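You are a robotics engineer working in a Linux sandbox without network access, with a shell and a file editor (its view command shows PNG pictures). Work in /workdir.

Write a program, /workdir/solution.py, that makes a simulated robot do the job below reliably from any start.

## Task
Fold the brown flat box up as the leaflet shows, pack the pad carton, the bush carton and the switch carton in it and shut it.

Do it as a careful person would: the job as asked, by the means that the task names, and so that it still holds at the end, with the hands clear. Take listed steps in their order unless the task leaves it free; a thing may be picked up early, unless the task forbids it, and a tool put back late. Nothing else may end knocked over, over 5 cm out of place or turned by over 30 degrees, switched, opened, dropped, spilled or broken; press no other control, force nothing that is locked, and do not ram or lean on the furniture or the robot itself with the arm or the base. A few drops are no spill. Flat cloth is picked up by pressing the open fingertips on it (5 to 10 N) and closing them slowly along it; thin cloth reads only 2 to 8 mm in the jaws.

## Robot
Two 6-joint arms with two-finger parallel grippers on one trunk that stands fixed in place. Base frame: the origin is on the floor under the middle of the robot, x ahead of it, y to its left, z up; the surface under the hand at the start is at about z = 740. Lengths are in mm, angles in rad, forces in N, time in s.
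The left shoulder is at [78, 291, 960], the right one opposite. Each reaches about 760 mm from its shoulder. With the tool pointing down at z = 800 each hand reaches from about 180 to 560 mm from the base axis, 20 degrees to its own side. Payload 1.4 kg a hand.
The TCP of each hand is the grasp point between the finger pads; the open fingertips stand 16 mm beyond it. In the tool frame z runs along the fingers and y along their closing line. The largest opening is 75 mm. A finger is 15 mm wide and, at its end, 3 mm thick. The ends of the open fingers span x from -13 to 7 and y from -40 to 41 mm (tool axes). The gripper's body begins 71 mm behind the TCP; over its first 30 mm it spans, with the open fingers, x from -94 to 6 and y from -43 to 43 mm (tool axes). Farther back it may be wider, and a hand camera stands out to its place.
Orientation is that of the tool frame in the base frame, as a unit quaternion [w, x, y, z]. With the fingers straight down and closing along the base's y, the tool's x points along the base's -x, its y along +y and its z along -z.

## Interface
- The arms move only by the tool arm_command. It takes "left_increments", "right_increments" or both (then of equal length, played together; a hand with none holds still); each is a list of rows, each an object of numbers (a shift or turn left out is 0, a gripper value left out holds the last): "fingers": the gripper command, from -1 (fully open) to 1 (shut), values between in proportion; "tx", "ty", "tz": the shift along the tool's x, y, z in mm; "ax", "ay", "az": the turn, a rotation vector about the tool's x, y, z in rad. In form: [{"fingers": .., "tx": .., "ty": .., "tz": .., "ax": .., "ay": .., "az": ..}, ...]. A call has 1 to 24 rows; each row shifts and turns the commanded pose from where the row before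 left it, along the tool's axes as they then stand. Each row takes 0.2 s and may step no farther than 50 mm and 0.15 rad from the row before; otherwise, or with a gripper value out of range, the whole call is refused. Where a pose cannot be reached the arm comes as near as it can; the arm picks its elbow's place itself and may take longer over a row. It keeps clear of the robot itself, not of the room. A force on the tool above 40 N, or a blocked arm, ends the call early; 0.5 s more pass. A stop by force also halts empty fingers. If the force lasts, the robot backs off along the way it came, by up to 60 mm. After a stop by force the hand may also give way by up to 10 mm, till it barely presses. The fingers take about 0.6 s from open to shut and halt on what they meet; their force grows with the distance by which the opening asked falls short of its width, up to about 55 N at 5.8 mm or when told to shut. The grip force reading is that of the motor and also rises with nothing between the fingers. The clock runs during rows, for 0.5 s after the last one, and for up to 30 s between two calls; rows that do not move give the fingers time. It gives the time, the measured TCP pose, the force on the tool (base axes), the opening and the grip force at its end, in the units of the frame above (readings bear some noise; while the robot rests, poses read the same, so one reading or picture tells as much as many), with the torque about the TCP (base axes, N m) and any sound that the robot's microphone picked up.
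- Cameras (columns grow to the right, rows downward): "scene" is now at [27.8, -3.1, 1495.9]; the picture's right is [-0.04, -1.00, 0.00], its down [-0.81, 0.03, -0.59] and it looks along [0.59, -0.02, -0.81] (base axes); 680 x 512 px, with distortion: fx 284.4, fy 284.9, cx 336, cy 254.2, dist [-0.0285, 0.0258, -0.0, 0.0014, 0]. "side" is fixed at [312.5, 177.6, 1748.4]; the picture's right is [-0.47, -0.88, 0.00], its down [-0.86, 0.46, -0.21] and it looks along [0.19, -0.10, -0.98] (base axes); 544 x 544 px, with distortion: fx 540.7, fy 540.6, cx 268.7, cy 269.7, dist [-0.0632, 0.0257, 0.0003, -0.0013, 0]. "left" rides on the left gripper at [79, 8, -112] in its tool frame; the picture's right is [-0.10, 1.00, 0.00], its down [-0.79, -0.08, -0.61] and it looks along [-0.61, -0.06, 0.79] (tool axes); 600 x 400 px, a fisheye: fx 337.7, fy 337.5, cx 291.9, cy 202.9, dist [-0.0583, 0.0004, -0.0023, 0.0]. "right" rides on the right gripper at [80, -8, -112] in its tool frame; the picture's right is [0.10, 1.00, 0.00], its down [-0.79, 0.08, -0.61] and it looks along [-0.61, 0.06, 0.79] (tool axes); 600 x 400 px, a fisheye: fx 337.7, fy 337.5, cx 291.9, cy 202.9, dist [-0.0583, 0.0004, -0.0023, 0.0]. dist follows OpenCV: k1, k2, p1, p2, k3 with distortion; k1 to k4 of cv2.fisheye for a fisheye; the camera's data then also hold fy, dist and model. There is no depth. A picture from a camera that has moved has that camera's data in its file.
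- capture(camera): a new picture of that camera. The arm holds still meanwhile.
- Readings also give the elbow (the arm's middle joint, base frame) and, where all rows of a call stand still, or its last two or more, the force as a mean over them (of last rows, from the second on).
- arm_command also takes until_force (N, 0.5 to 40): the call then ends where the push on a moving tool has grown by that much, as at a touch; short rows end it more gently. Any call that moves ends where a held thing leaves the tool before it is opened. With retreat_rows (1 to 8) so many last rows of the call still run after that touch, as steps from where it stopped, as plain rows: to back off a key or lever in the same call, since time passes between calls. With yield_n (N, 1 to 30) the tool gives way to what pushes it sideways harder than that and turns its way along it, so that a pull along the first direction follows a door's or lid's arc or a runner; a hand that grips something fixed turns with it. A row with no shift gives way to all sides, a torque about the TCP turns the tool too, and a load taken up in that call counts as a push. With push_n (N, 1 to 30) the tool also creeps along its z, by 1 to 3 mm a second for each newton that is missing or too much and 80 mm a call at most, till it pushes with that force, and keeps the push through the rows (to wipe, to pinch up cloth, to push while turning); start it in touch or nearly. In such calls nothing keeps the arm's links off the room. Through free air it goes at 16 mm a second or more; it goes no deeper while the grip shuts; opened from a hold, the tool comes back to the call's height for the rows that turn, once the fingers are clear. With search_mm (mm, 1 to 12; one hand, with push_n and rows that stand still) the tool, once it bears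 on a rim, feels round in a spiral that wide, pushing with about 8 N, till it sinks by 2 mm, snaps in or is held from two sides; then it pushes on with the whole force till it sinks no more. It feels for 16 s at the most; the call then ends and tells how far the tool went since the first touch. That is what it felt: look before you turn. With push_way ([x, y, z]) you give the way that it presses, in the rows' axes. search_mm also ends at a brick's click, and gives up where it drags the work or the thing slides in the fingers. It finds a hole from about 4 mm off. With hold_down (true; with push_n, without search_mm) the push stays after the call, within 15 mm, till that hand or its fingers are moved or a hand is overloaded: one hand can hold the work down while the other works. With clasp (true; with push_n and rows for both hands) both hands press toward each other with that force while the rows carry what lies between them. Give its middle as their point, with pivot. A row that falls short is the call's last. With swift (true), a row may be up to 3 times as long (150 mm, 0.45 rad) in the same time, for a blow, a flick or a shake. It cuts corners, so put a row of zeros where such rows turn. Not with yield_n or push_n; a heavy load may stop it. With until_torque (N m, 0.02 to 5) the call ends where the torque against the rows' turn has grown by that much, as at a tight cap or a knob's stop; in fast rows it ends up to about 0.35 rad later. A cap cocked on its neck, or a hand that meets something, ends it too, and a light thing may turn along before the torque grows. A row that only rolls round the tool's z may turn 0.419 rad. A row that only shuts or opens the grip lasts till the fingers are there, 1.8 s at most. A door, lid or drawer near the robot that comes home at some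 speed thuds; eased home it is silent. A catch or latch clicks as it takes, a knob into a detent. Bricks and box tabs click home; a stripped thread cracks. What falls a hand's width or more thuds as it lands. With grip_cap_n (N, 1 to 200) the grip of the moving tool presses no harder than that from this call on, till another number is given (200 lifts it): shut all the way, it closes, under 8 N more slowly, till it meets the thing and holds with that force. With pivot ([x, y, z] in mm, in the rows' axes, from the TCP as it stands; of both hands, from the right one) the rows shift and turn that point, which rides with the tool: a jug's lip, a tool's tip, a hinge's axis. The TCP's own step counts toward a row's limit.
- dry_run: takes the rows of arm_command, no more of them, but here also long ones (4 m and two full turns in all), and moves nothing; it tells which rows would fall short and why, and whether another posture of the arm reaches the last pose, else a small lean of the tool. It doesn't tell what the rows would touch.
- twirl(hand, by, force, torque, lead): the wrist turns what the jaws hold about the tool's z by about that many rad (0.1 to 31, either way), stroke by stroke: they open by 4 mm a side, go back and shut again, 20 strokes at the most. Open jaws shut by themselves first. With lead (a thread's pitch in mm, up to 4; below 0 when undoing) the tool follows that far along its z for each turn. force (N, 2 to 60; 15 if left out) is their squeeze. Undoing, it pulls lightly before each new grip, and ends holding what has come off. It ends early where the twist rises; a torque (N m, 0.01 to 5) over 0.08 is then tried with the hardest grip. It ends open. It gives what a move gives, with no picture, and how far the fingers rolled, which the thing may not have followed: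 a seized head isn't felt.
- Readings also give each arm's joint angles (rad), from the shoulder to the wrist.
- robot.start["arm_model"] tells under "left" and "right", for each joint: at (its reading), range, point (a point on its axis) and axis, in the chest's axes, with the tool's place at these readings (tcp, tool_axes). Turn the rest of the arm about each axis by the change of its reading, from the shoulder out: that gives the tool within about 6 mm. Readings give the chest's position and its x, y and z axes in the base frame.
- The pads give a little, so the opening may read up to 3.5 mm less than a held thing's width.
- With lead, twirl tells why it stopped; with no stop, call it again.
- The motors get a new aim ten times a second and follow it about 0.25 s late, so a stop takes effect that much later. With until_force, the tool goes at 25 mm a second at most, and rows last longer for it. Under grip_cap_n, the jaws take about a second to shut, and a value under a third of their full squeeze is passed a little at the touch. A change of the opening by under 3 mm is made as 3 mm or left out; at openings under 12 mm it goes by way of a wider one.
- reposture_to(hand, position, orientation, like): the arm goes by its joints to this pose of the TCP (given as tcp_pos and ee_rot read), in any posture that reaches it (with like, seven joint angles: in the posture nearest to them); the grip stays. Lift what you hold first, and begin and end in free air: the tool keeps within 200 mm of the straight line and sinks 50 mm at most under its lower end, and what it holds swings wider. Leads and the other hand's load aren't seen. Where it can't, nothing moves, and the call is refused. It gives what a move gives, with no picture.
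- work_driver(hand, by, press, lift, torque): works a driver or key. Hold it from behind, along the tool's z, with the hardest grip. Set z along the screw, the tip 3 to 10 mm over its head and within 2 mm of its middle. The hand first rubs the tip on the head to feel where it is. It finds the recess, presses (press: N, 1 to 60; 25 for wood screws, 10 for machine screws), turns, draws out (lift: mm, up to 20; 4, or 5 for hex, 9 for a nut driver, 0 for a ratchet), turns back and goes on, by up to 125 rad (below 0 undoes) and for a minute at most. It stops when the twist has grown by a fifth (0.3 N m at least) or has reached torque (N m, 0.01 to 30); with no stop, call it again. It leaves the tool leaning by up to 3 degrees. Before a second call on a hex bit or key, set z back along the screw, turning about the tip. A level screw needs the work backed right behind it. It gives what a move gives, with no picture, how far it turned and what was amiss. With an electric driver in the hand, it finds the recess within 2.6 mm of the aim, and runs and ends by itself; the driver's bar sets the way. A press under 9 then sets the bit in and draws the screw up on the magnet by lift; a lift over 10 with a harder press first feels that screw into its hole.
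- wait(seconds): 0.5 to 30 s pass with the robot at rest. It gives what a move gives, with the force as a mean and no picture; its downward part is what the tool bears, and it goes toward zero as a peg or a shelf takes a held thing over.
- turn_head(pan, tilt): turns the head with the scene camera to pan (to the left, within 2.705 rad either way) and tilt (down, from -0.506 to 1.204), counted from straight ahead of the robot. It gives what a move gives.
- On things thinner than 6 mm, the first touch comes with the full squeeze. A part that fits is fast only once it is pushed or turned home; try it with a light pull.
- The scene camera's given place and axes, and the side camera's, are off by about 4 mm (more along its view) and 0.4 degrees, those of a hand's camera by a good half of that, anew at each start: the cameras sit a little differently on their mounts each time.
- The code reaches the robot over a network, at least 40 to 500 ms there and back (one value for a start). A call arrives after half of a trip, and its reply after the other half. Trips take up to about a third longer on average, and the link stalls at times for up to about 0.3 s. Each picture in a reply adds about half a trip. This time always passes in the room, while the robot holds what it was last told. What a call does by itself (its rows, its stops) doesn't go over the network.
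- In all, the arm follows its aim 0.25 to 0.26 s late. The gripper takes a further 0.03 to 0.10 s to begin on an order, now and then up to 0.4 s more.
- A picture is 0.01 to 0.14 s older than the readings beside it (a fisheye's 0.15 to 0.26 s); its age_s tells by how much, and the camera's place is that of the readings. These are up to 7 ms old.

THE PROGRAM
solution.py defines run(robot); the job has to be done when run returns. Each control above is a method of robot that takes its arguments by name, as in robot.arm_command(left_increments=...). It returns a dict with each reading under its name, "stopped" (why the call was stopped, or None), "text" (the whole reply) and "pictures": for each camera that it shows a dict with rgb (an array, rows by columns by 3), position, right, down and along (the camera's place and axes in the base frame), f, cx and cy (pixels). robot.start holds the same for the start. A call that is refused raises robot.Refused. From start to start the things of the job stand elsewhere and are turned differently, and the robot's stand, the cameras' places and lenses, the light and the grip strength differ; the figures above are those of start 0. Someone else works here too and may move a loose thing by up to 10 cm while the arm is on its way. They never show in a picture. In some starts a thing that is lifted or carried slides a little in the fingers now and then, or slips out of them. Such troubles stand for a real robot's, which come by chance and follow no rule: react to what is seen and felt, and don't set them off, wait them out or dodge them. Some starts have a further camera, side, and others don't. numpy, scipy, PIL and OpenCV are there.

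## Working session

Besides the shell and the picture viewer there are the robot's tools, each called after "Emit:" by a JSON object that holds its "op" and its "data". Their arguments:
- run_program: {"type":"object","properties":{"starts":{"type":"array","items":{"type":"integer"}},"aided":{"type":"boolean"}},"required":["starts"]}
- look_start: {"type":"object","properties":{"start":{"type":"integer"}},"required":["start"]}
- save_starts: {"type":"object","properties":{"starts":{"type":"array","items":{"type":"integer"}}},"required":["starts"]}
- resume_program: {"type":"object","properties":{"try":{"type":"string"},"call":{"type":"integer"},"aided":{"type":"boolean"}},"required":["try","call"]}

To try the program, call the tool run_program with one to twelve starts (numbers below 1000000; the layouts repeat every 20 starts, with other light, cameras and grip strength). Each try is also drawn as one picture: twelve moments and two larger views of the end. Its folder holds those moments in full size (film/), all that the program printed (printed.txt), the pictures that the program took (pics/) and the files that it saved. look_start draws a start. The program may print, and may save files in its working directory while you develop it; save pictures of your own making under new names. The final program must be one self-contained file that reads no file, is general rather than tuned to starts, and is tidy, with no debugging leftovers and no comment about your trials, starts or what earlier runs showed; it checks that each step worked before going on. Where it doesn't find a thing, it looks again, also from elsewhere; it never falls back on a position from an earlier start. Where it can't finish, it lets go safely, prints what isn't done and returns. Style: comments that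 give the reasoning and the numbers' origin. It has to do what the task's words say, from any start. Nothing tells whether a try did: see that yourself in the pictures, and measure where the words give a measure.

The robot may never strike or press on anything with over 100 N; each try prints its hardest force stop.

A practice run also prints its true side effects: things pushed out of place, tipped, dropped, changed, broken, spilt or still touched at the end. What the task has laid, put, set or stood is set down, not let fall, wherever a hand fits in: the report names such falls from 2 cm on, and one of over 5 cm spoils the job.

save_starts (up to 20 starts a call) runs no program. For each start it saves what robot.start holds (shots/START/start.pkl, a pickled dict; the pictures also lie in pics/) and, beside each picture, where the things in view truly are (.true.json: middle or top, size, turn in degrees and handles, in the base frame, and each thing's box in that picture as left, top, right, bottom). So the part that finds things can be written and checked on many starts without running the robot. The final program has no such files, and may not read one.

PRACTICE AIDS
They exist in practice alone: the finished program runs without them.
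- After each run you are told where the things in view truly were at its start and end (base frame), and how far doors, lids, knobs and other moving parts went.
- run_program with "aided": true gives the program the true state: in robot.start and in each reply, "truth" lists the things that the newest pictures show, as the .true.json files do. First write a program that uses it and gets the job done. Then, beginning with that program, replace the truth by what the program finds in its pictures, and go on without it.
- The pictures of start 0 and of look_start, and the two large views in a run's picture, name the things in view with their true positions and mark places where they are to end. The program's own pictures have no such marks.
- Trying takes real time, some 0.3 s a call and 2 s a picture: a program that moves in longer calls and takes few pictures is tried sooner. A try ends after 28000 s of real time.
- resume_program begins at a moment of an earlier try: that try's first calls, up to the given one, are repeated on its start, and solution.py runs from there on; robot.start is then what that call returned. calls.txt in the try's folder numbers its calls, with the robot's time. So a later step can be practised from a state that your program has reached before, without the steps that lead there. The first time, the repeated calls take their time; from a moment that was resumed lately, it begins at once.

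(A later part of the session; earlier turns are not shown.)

```bash
cd /workdir; cat src/h_moves.py src/d_belief.py
```

```text
# ---------------------------------------------------------------- ways of working the card
#
# A crease bends like a spring up to 17 degrees and yields under a steady torque from there on.
# Let go, it keeps about 0.6 of what it was bent beyond those 17, and 5 to 8 degrees more if it was
# held for ten seconds. So a panel that is to stand square has to be folded almost flat.

YIELD_TORQUE = 100.0  # N mm, for a side or the front wall


def springback(top):
    """The angle at which a crease comes to rest after it was folded to top."""
    return 0.585 * (top - 17)


class Crease:
    """One of the base's creases, seen from its end. Angles: 0 lies flat outward, 90 is upright."""

    def __init__(self, cell, x, y, out):
        self.cell, self.spot, self.outward = cell, (x, y, CARD / 2), out

    @property
    def hinge(self):
        return self.cell.at(*self.spot)

    def way(self, angle=0.0):
        return lean(self.cell.way(*self.outward), UP, angle)

    def plane(self, out, up):
        return self.way() * out + UP * up

    def at(self, radius, angle):
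        """A point on the panel's outer face."""
        return self.hinge + radius * self.way(angle) - CARD / 2 * self.way(angle + 90)

    def polar(self, point):
        """The radius and the panel's angle at which its outer face touches a point."""
        out, up = (point - self.hinge) @ self.way(), (point - self.hinge)[2]
        radius = np.hypot(out, up)
        return radius, (np.arctan2(up, out) / DEG + 90) % 360 - 90 + CARD / 2 / radius / DEG

    def hand(self, slant, camera=-AHEAD, pitch=0.0):
        """Tool axes that close across the crease, the hand leaning outward by slant."""
        return hand_axes(self.way(270 - slant), camera - self.way() * (self.way() @ camera), pitch)

    def fingertip(self, axes, opening, outer=True):
        """The inner edge of the outer or the inner finger's end, in the tool's axes."""
        return TIP + (0, np.sign(axes[:, 1] @ self.way()) * (1 if outer else -1) * opening / 2, 0)

    def pad_corner(self, axes, opening):
        """The lowest point of the outer finger's pad."""
        return self.fingertip(axes, opening) + (lowest_corner(axes, 0)[0] if abs(axes[2, 0]) > 0.05 else 1, 0, 1)


class Sweep:
    """Leads a fingertip round a crease.

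    The arm gives by several mm a newton, so what the tip lags tells how much force was missing,
    and that is added for the next step.
    """

    def __init__(self, cell, arm, crease, axes, point, extra=0.0):
        self.cell, self.arm, self.crease, self.axes, self.point = cell, arm, crease, axes, point
        self.extra = vec(extra, 0)  # along the arc and along the crease
        self.along, self.aside = np.cross(UP, crease.way()), 0.0

    def step(self, at, force=None, speed=120, opening=None):
        return Step(at, self.axes, self.point, opening, force, speed)

    def reached(self):
        return self.crease.polar(self.arm.where(self.point))

    def keep_track(self):
        """Stays at the place along the crease where the finger is, as sliding on would cost grip."""
        self.aside = (self.arm.where(self.point) - self.crease.hinge) @ self.along

    def to(self, angle, at, force, gain):
        ways, at = np.array([self.crease.way(angle + 90), self.along]), at + self.aside * self.along
        self.cell.go(self.arm, self.step(at, force + self.extra @ ways))
        lag = ways @ (at - self.arm.where(self.point))
        self.extra = self.extra + gain * lag / [self.arm.give(way, self.point) for way in ways]
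        return lag[0]


class Hold:
    """A hand that hovers over the card, and then presses it onto the bench with its fingertips."""

    def __init__(self, cell, arm, spot, axes, opening, height=CARD):
        self.cell, self.arm, self.spot, self.height = cell, arm, spot, height
        self.pose = Step(ZERO, axes, lowest_corner(axes, 0) * (1, 0, 1), opening)
        cell.go(arm, arm.off(self.step(), -90 * axes[:, 2]), self.step(8))

    def step(self, height=0.0, **changes):
        return replace(self.pose, at=self.cell.at(*self.spot, self.height + height), **changes)

    def press(self, force, sideways=ZERO):
        self.cell.go(self.arm, self.step(speed=30), self.step(force=sideways - UP * force, speed=60))

    def leave(self):
        self.cell.go(self.arm, self.step(speed=60), self.step(15, speed=60),
                     self.arm.off(self.step(), -90 * self.pose.axes[:, 2]))


def stance(cell, heading, pitch):
    """Axes of an upright hand whose camera is so many degrees round from straight ahead."""
    return hand_axes(-UP, rot(UP * cell.mirror * heading * DEG) @ AHEAD, pitch)


def lowest_corner(axes, opening):
    corners = np.array([(x, y * (opening / 2 + wall), 16)
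                        for x in (-5, 7) for wall in (0, 2.5) for y in (1, -1)])
    return corners[(corners @ axes[2]).argmin()]


def touch_bench(cell, arm, step, opening):
    """Sets a fingertip on the bench, whose height is known, and so corrects the arm's own."""
    cell.go(arm, replace(step, at=step.at + UP * 4, speed=40),
            replace(step, at=step.at - UP * 2, force=-UP * 2, speed=20))
    corner, errors = lowest_corner(step.axes, opening), arm.errors(arm.joints)
    row = (errors[:3] - skew(arm.pose()[1] @ corner) @ errors[3:])[2:]
    height = arm.where(corner)[2] - TABLE + 0.05 * arm.felt[2]
    cell.belief.measure(ARMS[arm.name], row, row @ cell.belief.mean[ARMS[arm.name]] - height, 0.4)


def flick(cell, crease, axes, opening, width, push, angles, hold):
    """Lifts a flat panel, which no finger gets under, by the friction of a pad on its cut edge.

    The fingertip slides along the bench against the edge, pushes toward the crease and takes the
    edge up through the angles. Gives the angle that the panel has sprung back to.
    """
    arm, out = cell.front, crease.way()
    corner, point = lowest_corner(axes, opening), crease.pad_corner(axes, opening)
    step = Sweep(cell, arm, crease, axes, point).step

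    def edge(beyond=0.0, height=0.0):
        return crease.at(width + beyond, 0) + UP * ((point - corner) @ axes[2] + height)

    def lift(push, angles, rest):
        def force(angle):
            bend = YIELD_TORQUE * min(angle / 17, 1) / width
            return bend * crease.way(angle + 90) - push * crease.way(angle)

        sweep = Sweep(cell, arm, crease, axes, point, 1)
        cell.go(arm, step(edge(), -out * min(push, 5) - UP * 3, 20), step(edge(0, -2), -out * 4 - UP * 5, 20),
                step(edge(), -out * push - UP * 2, 20))
        sweep.keep_track()
        for angle in angles:
            for _ in range(3):
                lag = sweep.to(angle, crease.at(width, angle), force(angle), (0.8, 0.4))
                if sweep.reached()[0] < width - 9:  # off the edge, the finger springs in over the card
                    cell.go(arm, step(arm.where(point) + UP * 40))
                    return False
                if lag < min(3 if angle == angles[-1] else 7, 0.4 * width * angle * DEG):
                    break
        # Let go at once, the edge would snap off the pad. So it is led back down as the push eases.
        half = (angles[-1] + rest) / 2
        cell.go(arm, step(crease.at(width, half), 0.7 * force(half), 200),
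                step(crease.at(width, rest), -0.3 * push * crease.way(rest), 200),
                step(crease.at(width + 8, rest), speed=60))
        return True

    rest = springback(angles[-1]) - 1
    for _ in range(5):
        cell.go(arm, arm.off(step(edge(6), opening=opening), UP * 70), step(edge(6, 12)))
        cell.look(arm)
        touch_bench(cell, arm, step(edge(5)), opening)
        hold.press(17, out * max(push - 4, 0) / 2)
        # At first only the finger's corner bears on the cut face, and soon slides off it. But after
        # a nudge the crease's friction keeps the edge a millimetre up, where it lies on the pad.
        if lift(4, (2, 4.5), 3):
            cell.go(arm, step(edge(6, 3), speed=40), step(edge(5, -2), -UP * 2, 20))
            if lift(push, angles, rest):
                return rest
    raise Trouble("the edge keeps slipping off the finger")


def roll_over(cell, arm, name, root, out, along, radius, top, seconds, pitches=(0,)):
    """Takes an ear or a wing between the fingers and folds it to top by rolling the hand.

    root is the point of the crease that the fingertips are level with, out the way from there into
    the flat panel and along the way on along the crease, toward the hand.
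    """
    def frame():
        shift, axes = cell.belief.shape().frames[PANELS[name][0]]
        return shift + axes @ vec(*root, 0), axes @ vec(*out, 0), axes @ vec(*along, 0), axes[:, 2]

    def step(angle, opening, back=0.0, roll=None, speed=100):
        axes = hand_axes(-crease, side * lean(flat, inward, angle if roll is None else roll), pitch)
        return Step(centre + radius * lean(flat, inward, angle) + back * crease, axes, TIP, opening, None, speed)

    centre, flat, crease, inward = frame()
    start = cell.belief.angle(name)
    # The wrist may not roll all the way. It then starts part way round and the shutting jaws
    # bring the panel there.
    choices = []
    for side, pitch in itertools.product((1, -1), pitches):
        angles = list(itertools.takewhile(lambda angle: arm.margin(step(angle, 0).at, step(angle, 0).axes) > 0.14,
                                          range(top, int(start) - 10, -8)))
        if angles:
            choices.append((max(angles[-1], start, 0) + abs(pitch) / 2, max(angles[-1], start), side, pitch))
    if not choices:
        raise Trouble(f"the {arm.name} hand cannot roll over {name}")
    _, first, side, pitch = min(choices)
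    middle, opening = (start + first) / 2, min(75, 46 + 0.7 * (first - start))
    cell.go(arm, arm.off(step(middle, opening, roll=first), crease * 70))
    cell.look(arm)
    centre, flat, crease, inward = frame()
    cell.go(arm, step(middle, opening, roll=first, speed=80), step(first, 30, speed=40), *[step(first, 16)] * 2)
    cell.grip(arm, step(first, 0), 200, 1)
    cell.go(arm, *[step(angle, 0) for angle in np.linspace(first, top, 14)[1:]])
    cell.pause(seconds if start < 60 else 25)
    held, rest = arm.opening > 1, springback(top) + 2
    cell.go(arm, *[step(angle, 0) for angle in np.linspace(top, rest, 6)[1:]], *[step(rest, 30)] * 2,
            step(rest, 30, 30), arm.off(step(rest, 30), crease * 70))
    cell.belief.expect(name, 90, 5)
    cell.belief.shaken(5, 2)
    if not held:
        raise Trouble(f"{name} slipped out of the fingers")


def drag_spots(cell, goal):
    """For each arm a spot on the flat ends of the blank that it can press all the way to the goal."""
    def fits(arm, spot):
        ends = [drag_step(arm, place, spot).at for place in (cell.belief.mean[:3], goal)]
        return all(at[0] > max(cell.bench_edge + 15, 250) and 240 < np.linalg.norm((at - arm.foot)[:2]) < 530
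                   for at in ends)

    # Far apart, the two fingers turn the blank best.
    lines = {cell.front: (-155, -100, -40), cell.back: (275, 225, 170)}
    spots = {arm: next((spot[::-1] for spot in itertools.product(ys, (0, 40, -40, 70, -70))
                        if fits(arm, spot[::-1])), None) for arm, ys in lines.items()}
    return {arm: spot for arm, spot in spots.items() if spot}


def drag_step(arm, place, spot, shift=ZERO, **changes):
    at = vec(*place[:2], TABLE + CARD) + rot(UP * place[2]) @ vec(*spot, 0)
    tilt = np.clip((np.linalg.norm((at - arm.foot)[:2]) - 430) / 4.3, 0, 30)  # upright, it reaches 485 mm
    return Step(at + shift, arm.easy_axes(at, tilt, 30), **changes)


def drag(cell, goal):
    """Slides the blank under both hands' fingertips. Their pads grip it better than the bench does."""
    spots, press = drag_spots(cell, goal), -9 * UP
    if not spots:
        raise Trouble("the blank is out of reach")

    def each(steps):
        cell.move({arm: steps(arm) for arm in spots})

    def step(arm, share, shift=ZERO, **changes):
        return drag_step(arm, start + change * share, spots[arm], shift, **changes)

    start, change = cell.belief.mean[:3].copy(), 0
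    each(lambda arm: [step(arm, 0, UP * 100, opening=0, speed=FAST)])
    cell.look(next(iter(spots)))
    start = cell.belief.mean[:3].copy()
    change = np.r_[goal[:2] - start[:2], wrap(goal[2] - start[2])]
    each(lambda arm: [step(arm, 0, UP * 12), step(arm, 0, speed=30), step(arm, 0, force=press, speed=60)])
    landed = {arm: (arm.where() - step(arm, 0).at) * (1, 1, 0) for arm in spots}
    count = 1 + int(max(np.linalg.norm(step(arm, 1).at - step(arm, 0).at) for arm in spots) / 12)

    def pull(arm, share):
        """Too little for the bench's friction of 0.45, so that the blank never runs past its goal."""
        return 0.35 * 9 * unit(step(arm, share).at - step(arm, share - 1 / count).at + 1e-6)

    each(lambda arm: [step(arm, share, landed[arm], force=press + pull(arm, share), speed=70)
                      for share in np.arange(1, count + 1) / count])
    pulls = {arm: pull(arm, 1) for arm in spots}
    for _ in range(4):
        short = {arm: (step(arm, 1, landed[arm]).at - arm.where()) * (1, 1, 0) for arm in spots}
        if max(map(np.linalg.norm, short.values())) < 4:
            break
        pulls = {arm: pulls[arm] + short[arm] / 8 for arm in spots}  # the arms give 8 mm a newton
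        each(lambda arm: [step(arm, 1, landed[arm], force=press + pulls[arm], speed=20)])
    end = {arm: (arm.where() - step(arm, 1).at) * (1, 1, 0) for arm in spots}
    each(lambda arm: [step(arm, 1, end[arm], force=press), step(arm, 1, end[arm], speed=60),
                      step(arm, 1, end[arm] + UP * 15, speed=60), step(arm, 1, UP * 130)])
    cell.belief.mean[:3] = start + change
    cell.belief.shaken(10, 3)


def lies_at(cell, goal, shift, turn):
    place = cell.belief.mean[:3]
    return np.linalg.norm(place[:2] - goal[:2]) < shift and abs(wrap(place[2] - goal[2])) < turn * DEG


def bring(cell, goal):
    """Drags the blank till it lies within 10 mm and 3 degrees of the goal."""
    for _ in range(4):
        if lies_at(cell, goal, 10, 3):
            return
        drag(cell, goal)
        if not all([cell.sees_box(arm) for arm in cell.arms]):
            cell.park()
            cell.survey()
    if not lies_at(cell, goal, 15, 5):
        raise Trouble("the blank does not follow the fingers")


# ---------------------------------------------------------------- what is known

# The spread of each arm's errors before it has seen anything (the task gives some millimetres and
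# 2 to 6 degrees in all): joint zeros, camera mount, sag per N m, the arm's foot, joint gains.
ARM_SPREAD = np.r_[[0.04] * 6, [3.5] * 3, [0.005] * 3, [0.02] * 4, [10] * 3, [0.05] * 3, [0.03] * 6]
HEAD_SPREAD = vec(5, 5, 8, 0.01, 0.01, 0.01)
# What these errors leave unexplained from one picture to the next (play in the gears).
PLAY = vec(0.8, 0.8, 0.8, 0.004, 0.004, 0.004)
BOX = slice(0, 3 + len(CREASES))
HEAD = slice(BOX.stop, BOX.stop + 6)
ARMS = {"left": slice(HEAD.stop, HEAD.stop + len(ARM_SPREAD))}
ARMS["right"] = slice(ARMS["left"].stop, ARMS["left"].stop + len(ARM_SPREAD))


class Belief:
    """A Kalman filter over the box's place and creases and the errors of the head and the arms.

    The box is the one gauge that all cameras see, so each picture of it both finds the box and
    tells where the hand that took it truly is.
    """

    def __init__(self):
        spread = np.r_[10, 10, 0.05, [0.003] * len(CREASES), HEAD_SPREAD, ARM_SPREAD, ARM_SPREAD]
        self.mean = np.zeros(len(spread))
        self.cov = np.diag(spread ** 2)

    def shape(self):
        return Shape(self.mean[BOX])

    def angle(self, crease):
        return self.mean[3 + CREASES.index(crease)] / DEG

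    def expect(self, crease, angle, spread):
        """After a fold: the crease should now stand at this angle, give or take spread (degrees)."""
        k = 3 + CREASES.index(crease)
        self.cov[k, :] = self.cov[:, k] = 0
        self.mean[k], self.cov[k, k] = angle * DEG, (spread * DEG) ** 2

    def shaken(self, shift, turn):
        """The box may have slid by so many mm and degrees, and a raised lid have swung as far."""
        swung = np.array([name in LID_PARTS for name in CREASES]) * (self.angle("back") > 5)
        self.cov[BOX, BOX] += np.diag(np.r_[shift, shift, turn * DEG, swung * turn * DEG] ** 2)

    def put(self, values):
        """The box was found anew, to within a cell and a step of find_box's search."""
        self.cov[:3, :] = self.cov[:, :3] = 0
        self.mean[BOX] = values
        self.shaken(10, 3)

    def scan(self, pictures, creases):
        """Tries a crease or a chain of creases at all angles and takes what matches the pictures best.

        Unlike observe, this needs no good guess, and it also sees card in front of card.
        """
        values, numbers = self.mean[BOX].copy(), [CREASES.index(crease) for crease in creases]
        moved = MOVED_BY[EDGE_PANEL][:, numbers].any(1)
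        evidence = [card_evidence(self.shape(), picture) for picture in pictures]

        def score(angles):
            values[np.add(numbers, 3)] = np.multiply(angles, DEG)
            return sum(likeness(Shape(values), moved, *pair) for pair in zip(pictures, evidence))

        for crease, angle in zip(creases, max(resting_angles(creases), key=score)):
            self.expect(crease, angle, 2.5 * len(creases))

    def measure(self, block, jacobian, values, spread):
        """Takes in that jacobian times a block of the state gives these values."""
        gain = self.cov[:, block] @ jacobian.T
        gain = gain @ np.linalg.inv(jacobian @ gain[block] + np.eye(len(values)) * spread ** 2)
        self.mean = self.mean + gain @ (values - jacobian @ self.mean[block])
        self.cov = self.cov - gain @ jacobian @ self.cov[block]

    def observe(self, picture):
        """Fits the box's outline in a picture and corrects the picture's camera.

        Gives the number of outline samples that fit: 0 if the box is not where it should be.
        """
        size = len(self.mean)
        to_camera = np.c_[np.zeros((6, size)), np.eye(6)]
        to_camera[:, picture.block] = picture.errors
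        prior = np.r_[self.mean, np.zeros(6)]
        cov = np.diag(np.r_[np.zeros(size), PLAY ** 2])
        cov[:size, :size] = self.cov
        information = np.linalg.inv(cov)
        state, posterior = prior, information
        for limit in (45, 30, 18, 10, 6, 4, 3):
            picture.correct(to_camera @ state)
            centre, shape = picture.pivot + to_camera[:3] @ state, Shape(state[BOX])
            points, panels, pixels, normals = silhouette(shape, picture)
            gradient = pixel_gradient(picture, points, normals)
            jacobian = -np.c_[gradient, np.cross(points - centre, gradient)] @ to_camera
            jacobian[:, BOX] = shape.motion(points, panels, gradient)
            seen = picture.shows(pixels) & picture.shows(pixels + 3 * normals)
            if seen.sum() < 10:
                break
            doubt = np.sqrt(((jacobian @ cov) * jacobian).sum(1))
            reach = np.minimum(3 * doubt + 3, limit)
            found, offset = find_edges(picture, pixels, normals, reach)
            jacobian, offset, width = jacobian[found], offset[found], np.maximum(reach[found] / 4, 1)
            change = np.zeros(len(state))
            for _ in range(4):
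                # Neighbouring samples share their errors, so each counts as if 1.8 px or more off.
                weight = (1 + ((offset - jacobian @ change) / width) ** 2) ** -2 / (1.8 * width) ** 2
                posterior = information + jacobian.T @ (jacobian * weight[:, None])
                pull = jacobian.T @ (weight * offset) + information @ (prior - state)
                change = np.linalg.solve(posterior, pull)
            state = state + change
        else:
            good = int((np.abs(offset - jacobian @ change) < 1.2).sum())
            if good >= max(15, 0.52 * seen.sum()):
                picture.correct(to_camera @ state)
                self.mean, self.cov = state[:size], np.linalg.inv(posterior)[:size, :size]
                return good
        picture.correct(to_camera @ prior)
        return 0
```

```bash
cd /workdir; cat src/j_pack.py src/f_find.py; cat /tmp/e.py
```

```text
# ---------------------------------------------------------------- the cartons

# The cartons' places along the box. Between them and to the walls is room for an opened finger.
SLOTS = {"pad": 0, "bush": -58, "switch": 58}


def locate(cell, name):
    """A carton's place and turn, from the head, else from the hands held over the bench."""
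    for at in (PARKED, WIDE):
        cell.park(at=at)
        place = find_carton(cell.survey(), name)
        if place is not None:
            return place
    for arm, y in itertools.product(cell.arms, (450, 250)):
        cell.go(arm, arm.above(vec(380, y * arm.side, 960), opening=75))
        picture = cell.picture(arm)
        cell.belief.observe(picture)
        cell.park(arm)
        place = find_carton(picture, name)
        if place is not None:
            return place
    raise Trouble(f"the {name} carton is not in view")


def plan_grasp(arm, place, goal, yaws, slants, margin):
    """The least tilted hand that reaches a carton both at its place and, at one of the yaws, at goal.

    Gives the steps for both. Beyond the pitches here the hand's body or camera meets the bench.
    """
    at, tilts = vec(*place[:2], TABLE + 4), itertools.product((0, -10, 10, -20, 20, -30, -40), slants)
    for pitch, slant in sorted(tilts, key=lambda tilt: abs(tilt[0]) + 2 * abs(tilt[1])):
        for sign in (1, -1):
            along = rot(UP * place[2]) @ AHEAD * sign
            axes = rot(along * slant * DEG) @ hand_axes(-UP, along, pitch)
            if arm.margin(at, axes) > margin:
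                for yaw in yaws:
                    turned = rot(UP * (yaw - place[2])) @ axes
                    if arm.margin(goal, turned) > margin:
                        return Step(at, axes, speed=60), Step(goal + UP * 4.5, turned, speed=60)
    return None


def approach(cell, arm, name, place, goal, yaws, slants):
    """Brings the open hand over a carton and gives the steps at which to take it and to put it down.

    The hand looks from right above. If the carton is elsewhere by then, it follows and looks again.
    """
    settled = False
    for _ in range(5):
        grasp = plan_grasp(arm, place, goal, yaws, slants, 0.08 if settled else 0.13)
        if grasp is None:
            break
        if settled:
            return grasp
        cell.go(arm, arm.off(grasp[0], UP * 130, opening=75), arm.off(grasp[0], UP * 70))
        picture = cell.picture(arm)
        cell.belief.observe(picture)
        before, place = place, find_carton(picture, name, place)
        if place is None:
            raise Trouble(f"the {name} carton is not under the hand")
        turn = wrap(2 * (place[2] - before[2])) / 2
        place[2] = before[2] + turn
        settled = np.linalg.norm(place[:2] - before[:2]) < 25 and abs(turn) < 15 * DEG
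    raise Trouble(f"the {name} carton is out of reach")


def carry_carton(cell, arm, name, place, goal, yaws, height, slants=(0,)):
    """Takes a carton by its long faces and sets it down at goal, lifted by height on the way."""
    def carry(start, end):
        """Gives whether the carton has come down all the way, or at least onto another one."""
        cell.go(arm, arm.off(start, UP * 15, speed=60), arm.off(start, UP * min(height, 65), speed=150),
                arm.off(start, UP * height, speed=150), arm.off(end, UP * height, speed=180),
                arm.off(end, UP * min(height, 65), speed=150))
        if arm.opening < 12:  # less than any side of any carton
            raise Trouble(f"the {name} carton slipped out of the fingers")
        cell.go(arm, replace(end, at=end.at + UP * 28, speed=100))
        if arm.where()[2] > end.at[2] + 42:
            return False
        cell.go(arm, replace(end, at=end.at + UP * 6), replace(end, force=-UP, speed=20))
        return True

    take, put = approach(cell, arm, name, place, goal, yaws, slants)
    # A carton that has dropped into the box leaves the fingers less room.
    opening = min(75, CARTONS[name][1] + (16 if lies_within(cell, name, place, (115, 85)) else 30))
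    cell.go(arm, arm.off(take, UP * 65, opening=opening), arm.off(take, UP * 28, speed=150), take)
    cell.grip(arm, take, 20, 12)
    arrived = carry(take, put)
    if not arrived:
        carry(replace(put, at=arm.where()), take)
    end = put if arrived else take
    cell.go(arm, *[replace(end, opening=arm.opening + 12)] * 3, arm.off(end, UP * 65, speed=80),
            arm.off(end, UP * max(height, 150)))
    if not arrived:
        raise Trouble(f"something is in the way of the {name} carton")


def nearer_arm(cell, place):
    return cell.left if place[1] > 0 else cell.right


def set_aside(cell, name, place, taken):
    """Moves a carton to the nearest free bench that an upright hand reaches well."""
    arm = nearer_arm(cell, place)
    cell.park(at=WIDE)
    view = View(cell.survey(), TABLE)
    way = np.linalg.norm(view.places - place[:2], axis=-1)
    bench = cv2.morphologyEx((view.bench | view.card | (way < 60)).astype("u1"), cv2.MORPH_CLOSE, np.ones((3, 3)))
    clear = cv2.distanceTransform(bench, cv2.DIST_L2, 5) * view.step
    apart = cv2.distanceTransform(1 - view.mask(taken), cv2.DIST_L2, 5) * view.step
    reach = np.linalg.norm(view.places - arm.foot[:2], axis=-1)
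    # Room is worth far more than a short way. With 60 mm of bench and 80 to other things it is enough.
    room = np.minimum(np.minimum(clear - 60, apart - 80), 0)
    merit = np.where((reach > 250) & (reach < 450), 20 * room - way, -np.inf)
    goal = vec(*view.places[np.unravel_index(merit.argmax(), merit.shape)], TABLE)
    yaws = place[2] + vec(0, 30, -30, 60, -60) * DEG
    carry_carton(cell, arm, name, place, goal, yaws, 35, (0, 8, -8, 16, -16, 24, -24))
    cell.park(arm)
    return goal


def outline_at(place):
    return [vec(*place[:2], TABLE) + np.c_[outline, np.zeros(len(outline))] @ rot(UP * place[2]).T
            for _, outline in OUTLINES]


def clear_bench(cell):
    """Sets those cartons aside that lie within 65 mm of the blank's ways."""
    stops = [cell.belief.mean[:3], *work_places(cell).values()]
    ways = [np.vstack(outline_at(a) + outline_at(b)) for a, b in zip(stops, stops[1:])]
    hulls = [cv2.convexHull(way[:, :2].astype("f4")) for way in ways]
    cell.park(at=WIDE)
    picture = cell.survey()
    places = {name: find_carton(picture, name) for name in CARTONS}
    places = {name: locate(cell, name) if place is None else place for name, place in places.items()}
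    for name, place in places.items():
        if max(cv2.pointPolygonTest(hull, place[:2].tolist(), True) for hull in hulls) > -65:
            others = [footprint(other, places[other]) for other in places if other != name]
            places[name] = set_aside(cell, name, place, ways + others)


def footprint(name, place):
    corners = np.array([(x, y, 0) for x in (-0.5, 0.5) for y in (-0.5, 0.5)]) * CARTONS[name]
    return corners @ rot(UP * place[2]).T + (*place[:2], TABLE)


def in_box(cell, name, place):
    """A carton's corners in the box's axes."""
    return ((footprint(name, place) - cell.at(0, 0)) @ rot(UP * cell.belief.mean[2]))[:, :2].astype("f4")


def lies_within(cell, name, place, bounds=(90, 62)):
    """By default within the walls, with 8 mm to the sides, where the wings go in."""
    return bool((np.abs(in_box(cell, name, place)) < bounds).all())


def slot(cell, name, others):
    """The free place in the box nearest to the carton's own, and the yaws at which it lies there.

    Its own is free unless another carton has slipped into it. If none is, it goes on top.
    """
    own, (length, width, _) = vec(SLOTS[name] * cell.mirror, 3), CARTONS[name]

    def is_free(x, y, turn):
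        room = cv2.boxPoints(((x, y), (length + 8, width + 18), turn))  # with the opened fingers
        return (np.abs(room) < (95, 58)).all() and not any(
            cv2.intersectConvexConvex(room, in_box(cell, *other))[0] > 0 for other in others.items())

    spots = itertools.product(own[0] + np.arange(-140, 141, 4.0), own[1] + np.arange(-32, 33, 4.0), (90, 0))
    spots = sorted(spots, key=lambda spot: np.linalg.norm(spot[:2] - own) + 90 - spot[2])
    x, y, turn = next((spot for spot in spots if is_free(*spot)), spots[0])
    return cell.at(x, y, CARD), cell.belief.mean[2] + vec(turn, turn - 180) * DEG


def pack(cell, name):
    place = locate(cell, name)
    if lies_within(cell, name, place):
        return
    if put_box_back(cell):
        place = locate(cell, name)
    arm, picture = nearer_arm(cell, place), cell.survey()
    others = {other: find_carton(picture, other) for other in CARTONS if other != name}
    others = {other: found for other, found in others.items() if found is not None}
    goal, yaws = slot(cell, name, others)
    # A slanted hand would hold the carton tilted, so one that lies too far out is first fetched in.
    if plan_grasp(arm, place, goal, yaws, (0,), 0.16) is None:
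        set_aside(cell, name, place, cell.belief.shape().panels() + [footprint(*o) for o in others.items()])
        place = locate(cell, name)
        arm = nearer_arm(cell, place)
    # The front arm only has to clear the 54 mm wall, the back arm the open lid.
    top = max(corners[:, 2].max() for corners in cell.belief.shape().panels()) - TABLE
    carry_carton(cell, arm, name, place, goal, yaws, 80 if arm is cell.front else top + 40)


def check_packed(cell, name):
    if not lies_within(cell, name, locate(cell, name)):
        raise Trouble(f"the {name} carton does not lie in its place")


# ---------------------------------------------------------------- finding things on the bench

class View:
    """A picture laid onto a level plane, in colours relative to the bench's own.

    Row i, column j shows the place corner + step * (i, j).
    """

    def __init__(self, picture, height, corner=(60.0, -720.0), shape=(180, 360), step=4.0):
        self.eye, self.height, self.corner, self.step = picture.position, height, vec(*corner), step
        self.places = self.corner + step * np.moveaxis(np.indices(shape), 0, -1)
        pixels = picture.project(np.dstack([self.places, np.full(shape, height)])).astype("f4")
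        rgb = cv2.remap(picture.rgb, pixels, None, cv2.INTER_LINEAR).astype("f4")
        # Of the bright part of the view, the bench is the widest stretch and less brown than card.
        light, brown = rgb.mean(-1), (rgb[..., 0] - rgb[..., 2]) / (rgb.sum(-1) + 10)
        bright = light >= 0.65 * np.percentile(light, 90)
        rgb /= np.median(rgb[bright & (brown < np.percentile(brown[bright], 20) + 0.04)], 0) + 0.1
        self.light = rgb.mean(-1)
        self.red, self.green, self.blue = np.moveaxis(rgb, -1, 0) / (rgb.sum(-1) + 0.05)
        brown = self.red - self.blue
        self.card = (brown > 0.08) & (brown < 0.35) & (self.light > 0.5)
        self.bench = (np.abs(brown) < 0.05) & (self.light > 0.6)

    def cells(self, points):
        """Where points of the room appear, as OpenCV's column and row in sixteenths."""
        rays = points - self.eye
        places = self.eye[:2] + rays[:, :2] * (self.height - self.eye[2]) / rays[:, 2:]
        return ((places - self.corner)[:, ::-1] / self.step * 16).round().astype("i4")

    def mask(self, solids):
        mask = np.zeros(self.light.shape, "u1")
        for corners in solids:
            cv2.fillConvexPoly(mask, cv2.convexHull(self.cells(corners)), 1, shift=4)
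        return mask

    def match(self, evidence, solids, band):
        """The shift at which solids cover most evidence and a band of mm around them least."""
        mask = self.mask(solids)
        around = cv2.dilate(mask, np.ones((1 + 2 * int(band / self.step),) * 2))
        column, row, width, height = cv2.boundingRect(around)
        template = (2.0 * mask - around)[row:row + height, column:column + width].astype("f4")
        evidence = np.pad(evidence, ((height // 2,) * 2, (width // 2,) * 2)).astype("f4")
        score = cv2.matchTemplate(evidence, template, cv2.TM_CCORR) / np.abs(template).sum()
        best = np.unravel_index(score.argmax(), score.shape)
        return score[best], (vec(*best) - (row + height // 2, column + width // 2)) * self.step


def find_box(picture, angles, yaws):
    """The share that matches, and the place and turn, of the box folded to these angles."""
    view = View(picture, TABLE + CARD)
    # Steep card is dark but as brown as any. The cartons in the box leave holes in it.
    card = binary_fill_holes((view.red - view.blue > 0.08) & (view.light > 0.15))
    evidence = card * 1.0 - (view.bench & ~card)

    def match(middle, yaw):
        score, shift = view.match(evidence, Shape(np.r_[middle, yaw, angles]).panels(), 16)
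        return (score, *(middle + shift), yaw)

    # Raised panels look different from place to place, so they are drawn again where they were found.
    _, *place, best = max(match(view.places.mean((0, 1)), yaw) for yaw in yaws)
    return max(match(vec(*place), best + turn * DEG) for turn in (-4, -2, 0, 2, 4))


def find_bench_edge(picture):
    """The x from which on the bench is seen. The robot's own table hides any edge nearer than 190."""
    view = View(picture, TABLE)
    top = cv2.morphologyEx((view.bench | view.card).astype("u1"), cv2.MORPH_OPEN, np.ones((15, 1)))
    ahead = np.abs(view.places[0, :, 1]) < 450
    return float(np.median(view.places[top.argmax(0), 0, 0][ahead]))


# Length, width and height, measured in rectified pictures like the blank.
CARTONS = {"pad": (74, 54, 17), "bush": (60, 32, 20), "switch": (64, 30, 22)}


def carton_evidence(view, name):
    """From 1 where the view has this carton's colour to -1 where it has another; 0 on black."""
    if name == "bush":
        # Yellow comes to 0.18, card to 0.04, and card in the box's shade to 0.11.
        level = view.green - view.blue - np.abs(view.red - view.green) / 2
        level = level - np.interp(view.light, (0.4, 0.7), (0.16, 0.09))
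    elif name == "switch":
        level = view.blue - view.red - 0.07
    else:
        # White is told from the grey bench by the light nearby, as shade falls on both alike.
        window = (1 + 2 * int(70 / view.step),) * 2
        weight = (view.bench & (view.light < 1.12)) + 1e-3 * (view.light > 0.6) + 1e-6
        nearby = np.clip(cv2.blur(view.light * weight, window) / cv2.blur(weight, window), 0.5, 1.08)
        level = np.minimum(view.light / nearby - 1.1, 0.11 - np.abs(view.red - view.blue))
    black = (level < 0) & (view.light < 0.45) & (view.red - view.blue < 0.12)
    evidence = (np.clip(level / 0.04, -1, 1) * ~black).astype("f4")
    # A patch longer than any carton is the leaflet or an arm. Print leaves gaps of up to 14 mm.
    _, labels, boxes, _ = cv2.connectedComponentsWithStats((evidence > 0.3).astype("u1"))
    evidence[(boxes[labels, 2:4].max(-1) * view.step > 125) & (labels > 0)] = -1
    return cv2.morphologyEx(evidence, cv2.MORPH_CLOSE, np.ones((1 + 2 * int(7 / view.step),) * 2))


def find_carton(picture, name, near=None, floor=TABLE):
    """A carton's place and turn, anywhere on the bench or within 130 mm of near; else None."""
    size = vec(*CARTONS[name])
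    window = ((110.0, -680.0), (220, 454), 3.0) if near is None else (near[:2] - 130, (174, 174), 1.5)
    view = View(picture, floor + size[2], *window)
    evidence = carton_evidence(view, name)
    # The white carton's shaded sides are as grey as the bench, so only its top counts.
    levels = (1,) if name == "pad" else (0, 1)
    corners = np.array([(x, y, z) for x in (-0.5, 0.5) for y in (-0.5, 0.5) for z in levels]) * size

    def solid(place):
        return [corners @ rot(UP * place[2]).T + (*place[:2], floor)]

    middle, found = view.places.mean((0, 1)), []
    for yaw in np.arange(0, 180, 10) * DEG:
        score, shift = view.match(evidence, solid([*middle, yaw]), 15)
        found.append((score, *(middle + shift), yaw))
    place = vec(*max(found)[1:])
    for stride in (4, 4, 2, 2, 1, 1):
        for way in np.diag([1, 1, 2 * DEG]) * stride:
            place = max((place, place - way, place + way),
                        key=lambda trial: (view.mask(solid(trial)) * evidence).sum())
    return place if max(found)[0] > 0.7 else None


def sub(p,a,b,n=1):
    s=open(p).read(); assert s.count(a)>=1,(p,a); open(p,'w').write(s.replace(a,b) if n==0 else s.replace(a,b,n))
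def cut(p,a,b,new):
    s=open(p).read(); i=s.index(a); j=s.index(b,i) if b else len(s); open(p,'w').write(s[:i]+new+s[j:])
```

```bash
cd /workdir; cat dev/H.py; cat dev/sum.sh dev/last.sh; ls runs | tail -20
```

```text
# harness for the final source: logs truth against belief, checkpoints each step, resumes
SRC='/workdir/src'
exec(open('/workdir/dev/h.py').read())
def caller():
    f=sys._getframe(2); n=[]
    while f and len(n)<1:
        if f.f_code.co_name not in('go','move','_mv','each','both','grip','park','<lambda>','fit','look','<listcomp>','to','_ft'): n.append('%s:%d'%(f.f_code.co_name,f.f_lineno))
        f=f.f_back
    return n[0]
def errs(c):
    r=c.robot; t=r.T.get('brown flat box'); o=''
    if t and 'brown flat box' in r.fresh: o='dbox %s %.1f'%(c.belief.mean[:2]-t['centre'][:2],wrap(c.belief.mean[2]-t['yaw']*DEG)/DEG)
    return o+''.join(' %s:%.0f/%.0f'%(nm(k),c.belief.angle(k),v) for k,v in r.angles().items() if abs(c.belief.angle(k)-v)>2.5)
def things(c):
    r=c.robot; o=''; seen=vars(r).setdefault('cs',{})
    for n in CARTONS:
        t=r.T.get(n+' carton')
        if t:
            v=np.r_[t['centre'],t['yaw'],t.get('tilt',0)]
            if n not in seen or np.abs(seen[n]-v).max()>3: seen[n]=v; o+=' %s%s'%(n,v.round().astype(int).tolist())
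    return o
_move,_obs,_attempt,_find,_scan=Cell.move,Belief.observe,attempt,find_carton,Belief.scan
def _mv(c,paths,*a,**k):
    try: _move(c,paths,*a,**k)
    finally:
        B=rot(UP*c.belief.mean[2]); o=''
        for arm,st in paths.items():
            s=st[-1]; e=(arm.where(TIP if s.point is None else s.point)-s.at)@B
            o+=' %s e%s o%.0f F%s'%('fb'[arm is c.back],e.round().astype(int).tolist(),arm.opening,(arm.felt@B).round().astype(int).tolist())
        LOG(caller()+o.replace(', ',','),c.robot.say()+things(c))
def _ft(b,pic,*a):
    r=_obs(b,pic,*a); LOG('   fit p%d'%CELL.robot.pics,r,errs(CELL)); return r
def _sc(b,pic,ranges):
    _scan(b,pic,ranges); LOG('   scan',{nm(k):(round(b.angle(k)),CELL.robot.T.get('brown flat box '+{v:n for n,v in SHORT.items()}[k],{}).get('now')) for k in ranges})
def find_carton(pic,name,*a,**k):
    p=_find(pic,name,*a,**k); t=CELL.robot.T.get(name+' carton')
    LOG('   find',name,None if p is None else '%s %.0f'%(p[:2]-t['centre'][:2],wrap(2*(p[2]-t['yaw']*DEG))/2/DEG) if t else p); return p
_pic=Cell.picture
def _p(c,arm=None):
    r=c.robot; r.pics=r.n+1; p=_pic(c,arm); d={k:v for k,v in vars(p).items() if k not in('light','brown','hidden','rgb')}
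    pickle.dump(dict(pic=d,png=cv2.imencode('.png',p.rgb[...,::-1])[1],belief=plain(c.belief),angles={k:r.T['brown flat box '+n].get('now',0) for n,k in SHORT.items() if 'brown flat box '+n in r.T},box=r.box(),index=c.index,T={n:r.T.get(n+' carton') for n in CARTONS}),open('p%03d.pkl'%r.n,'wb'))
    return p
if 'Off' not in globals(): Cell.move,Belief.observe,Belief.scan,Cell.picture=_mv,_ft,_sc,_p
_sights=Cell.sights
def _si(c,creases):
    pics=_sights(c,creases); r=c.robot
    pickle.dump(dict(pics=[{k:v for k,v in vars(p).items() if k not in('light','brown','hidden')} for p in pics],belief=plain(c.belief),creases=creases,angles={k:r.T['brown flat box '+n].get('now',0) for n,k in SHORT.items() if 'brown flat box '+n in r.T},box=r.box(),index=c.index),open('sight%03d.pkl'%r.n,'wb'))
    return pics
if 'Off' not in globals(): Cell.sights=_si
def key(rep): return '%.1f_%d'%(rep['t'],round(1000*sum(rep['left_joint angles']+rep['right_joint angles'])))
def run(robot):
    global CELL,print
    import builtins,traceback
    def print(*a): LOG('PRINT',*a); builtins.print(*a)
    spy=Spy(robot); spy.pics=0; first=0; spy.t=0
    if globals().get('FROM'):
        CELL=c=restore(spy,FROM); first=c.index; LOG('from',FROM)
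        vars(c).update({k:v for k,v in vars(Cell(Spy(type('R',(),dict(start=pickle.load(open('/workdir/shots/13/start.pkl','rb')),Refused=0))))).items() if k not in vars(c)})
    else: CELL=c=Cell(spy)
    t0=time.time()
    try:
        for i,(what,work,doubts) in enumerate(job(c)):
            if i<first: continue
            c.index=i; LOG('==',i,what,'call',spy.n,'t',spy.t,'real %.0f'%(time.time()-t0))
            if i: checkpoint(c,'ck%d'%i)
            if i==globals().get('STOP'): return
            if not attempt(c,what,work,doubts): LOG('FAILED',what); c.back_off(); break
        c.picture(); spy.told={}; spy.lb=''; spy.cs={}; LOG('END',spy.say(),things(c),'t',spy.t,'real %.0f'%(time.time()-t0))
    except Exception: LOG('CRASH',traceback.format_exc()[-900:])
def checkpoint(c,name):
    pickle.dump(dict(n=c.robot.n,cell=plain(c),refs={},belief=plain(c.belief),left=plain(c.left),right=plain(c.right)),open(name+'.pkl','wb'))
# usage: sum.sh n : summary of the last n runs
for d in $(ls -d /workdir/runs/* | tail -${1:-1}); do echo "$(basename $d)"; grep -E "^(PRINT|FAILED|END|CRASH|[A-Za-z]*Error)|   ! " $d/log.txt | grep -v "click" | cut -c1-${W:-230}; done
d=$(ls -d /workdir/runs/* | tail -1); echo $d; cut -c1-${W:-170} $d/log.txt
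100_start19
101_start19
102_start0
102_start11
102_start13
102_start2
102_start5
102_start8
103_start0
103_start1
103_start10
103_start12
103_start14
103_start15
103_start16
103_start3
103_start4
103_start6
103_start7
103_start9
```

```bash
cd /workdir; cat dev/h.py | head -90; sed -n 1,12p runs/103_start7/calls.txt | cut -c1-200; grep -n "== 8" -A60 runs/103_start16/log.txt | cut -c1-200 | tail -42
```

```text
# dev harness: logging, truth, checkpoints
import glob, pickle, json, sys, time, os
for _f in sorted(glob.glob(''+globals().get('SRC','/workdir/dev/src_old')+'/*.py')): exec(compile(open(_f).read(),_f,'exec'))
np.set_printoptions(suppress=True,precision=1,linewidth=200)
_log=open('log.txt','w')
def LOG(*a): _log.write(' '.join(map(str,a))+'\n'); _log.flush()
SHORT={'front wall':'front','wall top':'top','inner wall':'inner','back wall':'back','lid':'lid','lid flap':'flap','right side':('side',1),'left side':('side',-1),'right lid wing':('wing',1),'left lid wing':('wing',-1),
 'right back ear':('ear',1,1),'right front ear':('ear',1,-1),'left back ear':('ear',-1,1),'left front ear':('ear',-1,-1)}
def nm(k): return k if isinstance(k,str) else k[0][0]+''.join('+-'[s<0] for s in k[1:])
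class Spy:
    def __init__(s,r): s.r=r; s.start=r.start; s.Refused=r.Refused; s.n=0; s.last=r.start; s.T={}; s.told={}; s.note(r.start)
    def note(s,rep):
        s.last=rep; s.t=rep.get('t',vars(s).get('t',0))
        for t in rep.get('truth',[]): s.T[t['name']]=t
        s.fresh={t['name'] for t in rep.get('truth',[])}
    def __getattr__(s,k):
        f=getattr(s.r,k)
        def g(**kw):
            s.n+=1; rep=f(**kw)
            if k!='dry_run':
                s.note(rep)
                for l in rep['text'].split('\n'):
                    if any(w in l for w in('sound','short','stopped','reach','click','hear','thud')) and 'held thing' not in l: LOG('   !',s.n,l[:70 if 'held thing' in l else 200])
            return rep
        return g
    def angles(s): return {k:s.T['brown flat box '+n].get('now',0) for n,k in SHORT.items() if 'brown flat box '+n in s.fresh}
    def box(s):
        t=s.T.get('brown flat box'); return None if t is None else vec(*t['centre'][:2],t['yaw'])
    def say(s):
        t=s.T.get('brown flat box',{}); b='box %s %s t%s '%([int(v) for v in t['centre']],t['yaw'],t['tilt']) if t else ''; b,s.lb=(b if b!=vars(s).get('lb') else ''),b
        return ('#%d '%s.n)+b+' '.join('%s=%.0f'%(nm(k),v) for k,v in s.angles().items() if abs(v-s.told.get(k,0))>1.5 and not s.told.update({k:v}))
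def plain(o): return {k:v for k,v in vars(o).items() if not isinstance(v,(Belief,Arm,Spy,Cell)) and k not in('arms','robot','step') and not callable(v)}
def checkpoint(c,name):
    d=dict(n=c.robot.n,cell=plain(c),refs={k:v.name for k,v in vars(c).items() if isinstance(v,Arm)},belief=plain(c.belief),left=plain(c.left),right=plain(c.right))
    pickle.dump(d,open(name+'.pkl','wb')); LOG('CHECKPOINT',name,'call',c.robot.n,'t',c.robot.last.get('t'))
def restore(robot,path,cls=None):
    d=pickle.load(open('/workdir/runs/'+path+'.pkl','rb')); c=object.__new__(cls or Cell); vars(c).update(d['cell']); c.robot=robot; robot.n=d['n']
    c.belief=Belief(); vars(c.belief).update(d['belief'])
    for h in('left','right'):
        a=object.__new__(Arm); vars(a).update(d[h]); a.belief=c.belief; setattr(c,h,a); p,ax=a.pose_at(a.goal_joints); a.step=Step(p+ax@TIP,ax,TIP,None,a.force,60); vars(a).setdefault('readings',robot.start.get(h+'_joint angles'))
    c.arms=(c.left,c.right)
    for k,v in d['refs'].items(): setattr(c,k,getattr(c,v))
    return c
def overlay(pic,shape):
    im=pic.rgb.copy()
    for u in silhouette(shape,pic)[2]:
        if np.abs(u).max()<2000: cv2.circle(im,(int(round(u[0])),int(round(u[1]))),1,(255,0,0),-1)
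    return im
def save(name,im): cv2.imwrite(name+'.png',im[...,::-1])
def guarded(fn,c):
    import traceback
    try: fn(c)
    except (Exception,SystemExit): LOG(traceback.format_exc()[-400:])
1 1.5 s turn_head
2 2.7 s reposture_to
3 3.9 s reposture_to
4 7.5 s arm_command
5 8.0 s capture
6 9.2 s capture
7 14.0 s arm_command
8 14.5 s capture
9 18.4 s arm_command
10 18.8 s capture
11 23.7 s arm_command
12 24.1 s capture
285-lift:148 f e[1,1,0] o40 F[1,-4,-1] #272 
286-lift:156 f e[4,1,-1] o40 F[0,0,0] #273 
287-flick:170 f e[5,0,1] o40 F[3,-2,7] #274 
288-lift:143 f e[5,1,0] o40 F[2,-5,0] #275 
289-lift:148 f e[0,1,-3] o40 F[-4,-3,-2] #276 front=4 top=2
290-lift:148 f e[1,2,0] o40 F[1,-5,-2] #277 front=10 top=6 inner=5
291-lift:148 f e[1,3,-1] o40 F[-1,-6,-2] #278 front=15 top=11 inner=9
292-lift:148 f e[1,3,-1] o40 F[1,-6,0] #279 front=22
293-lift:148 f e[1,2,-3] o40 F[-1,-6,0] #280 box [371, -4, 741] 180.0 t0 front=29
294-lift:148 f e[1,4,-1] o40 F[1,-5,0] #281 front=39
295-lift:148 f e[1,3,-3] o40 F[3,-5,1] #282 front=46
296-lift:156 f e[6,-1,-1] o40 F[-2,1,0] #283 front=19 top=1 inner=1
297-roll_front:150 f e[4,-3,3] o4 F[3,-4,0] #284 front=72 top=8 inner=6
298-roll_front:154 f e[3,2,3] o4 F[0,-1,1] #285 front=88
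299-roll_front:154 f e[3,3,3] o44 F[-3,-2,2] #286 front=91 top=13 inner=11 e+-=95
300-roll_front:154 f e[3,2,6] o47 F[0,-3,6] #287 top=25 inner=13
301-roll_front:154 f e[1,5,6] o44 F[0,2,6] #288 top=49
302-roll_front:154 f e[1,1,-3] o39 F[-1,1,9] #289 front=82 top=92
303-roll_front:156 f e[3,2,-4] o45 F[-1,-1,4] #290 front=91 inner=8 e+-=99
304-roll_front:156 b e[-2,1,1] o0 F[0,1,20] #294 box [370, -5, 741] 180.0 t0 top=96 e+-=96
305-roll_front:156 f e[3,2,-1] o41 F[2,-5,6] #295 s+=92
306-roll_front:156 f e[3,2,-1] o41 F[2,-5,6] #295 
307-roll_front:156 b e[-3,0,1] o0 F[1,3,22] #299 inner=11
308-roll_front:156 f e[4,3,4] o39 F[0,-6,8] #300 
309-roll_front:156 f e[4,3,4] o39 F[0,-6,8] #300 
310-roll_front:156 b e[-4,0,1] o0 F[0,2,20] #304 box [370, -4, 741] -180.0 t0 top=98 inner=22 e+-=94
311-roll_front:156 f e[5,2,6] o34 F[2,-9,9] #305 
312-roll_front:156 f e[5,2,6] o34 F[2,-9,9] #305 
313-roll_front:156 b e[-5,-2,2] o0 F[-1,1,19] #309 box [368, -2, 741] -180.0 t0 inner=37 e--=93
314-roll_front:156 f e[6,0,7] o29 F[4,-10,6] #310 
315-roll_front:156 f e[6,0,7] o29 F[4,-10,6] #310 
316-roll_front:158 f e[5,1,8] o29 F[5,-9,4] #311 inner=46
317-roll_front:158 f e[5,2,8] o31 F[4,-5,1] #312 inner=51 e+-=92
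318-roll_front:158 b e[-5,0,0] o0 F[-1,0,20] #316 box [367, -1, 741] -180.0 t0 top=91 inner=64
319-roll_front:158 f e[5,3,9] o27 F[-2,-2,5] #317 top=93
320-roll_front:158 f e[5,3,9] o27 F[-2,-2,5] #317 
321-roll_front:158 f e[5,3,9] o23 F[-1,-2,4] #318 top=88 inner=72
322-roll_front:159 f e[5,3,9] o19 F[4,-6,4] #319 top=78 inner=88
323-roll_front:162 f e[5,3,8] o18 F[0,-3,8] #320 
324-roll_front:162 f e[5,2,4] o16 F[0,-2,10] #321 inner=87
325-roll_front:162 f e[4,2,3] o17 F[1,-3,15] #322 top=80
326-roll_front:162 f e[4,3,1] o17 F[0,-4,20] #323 
```

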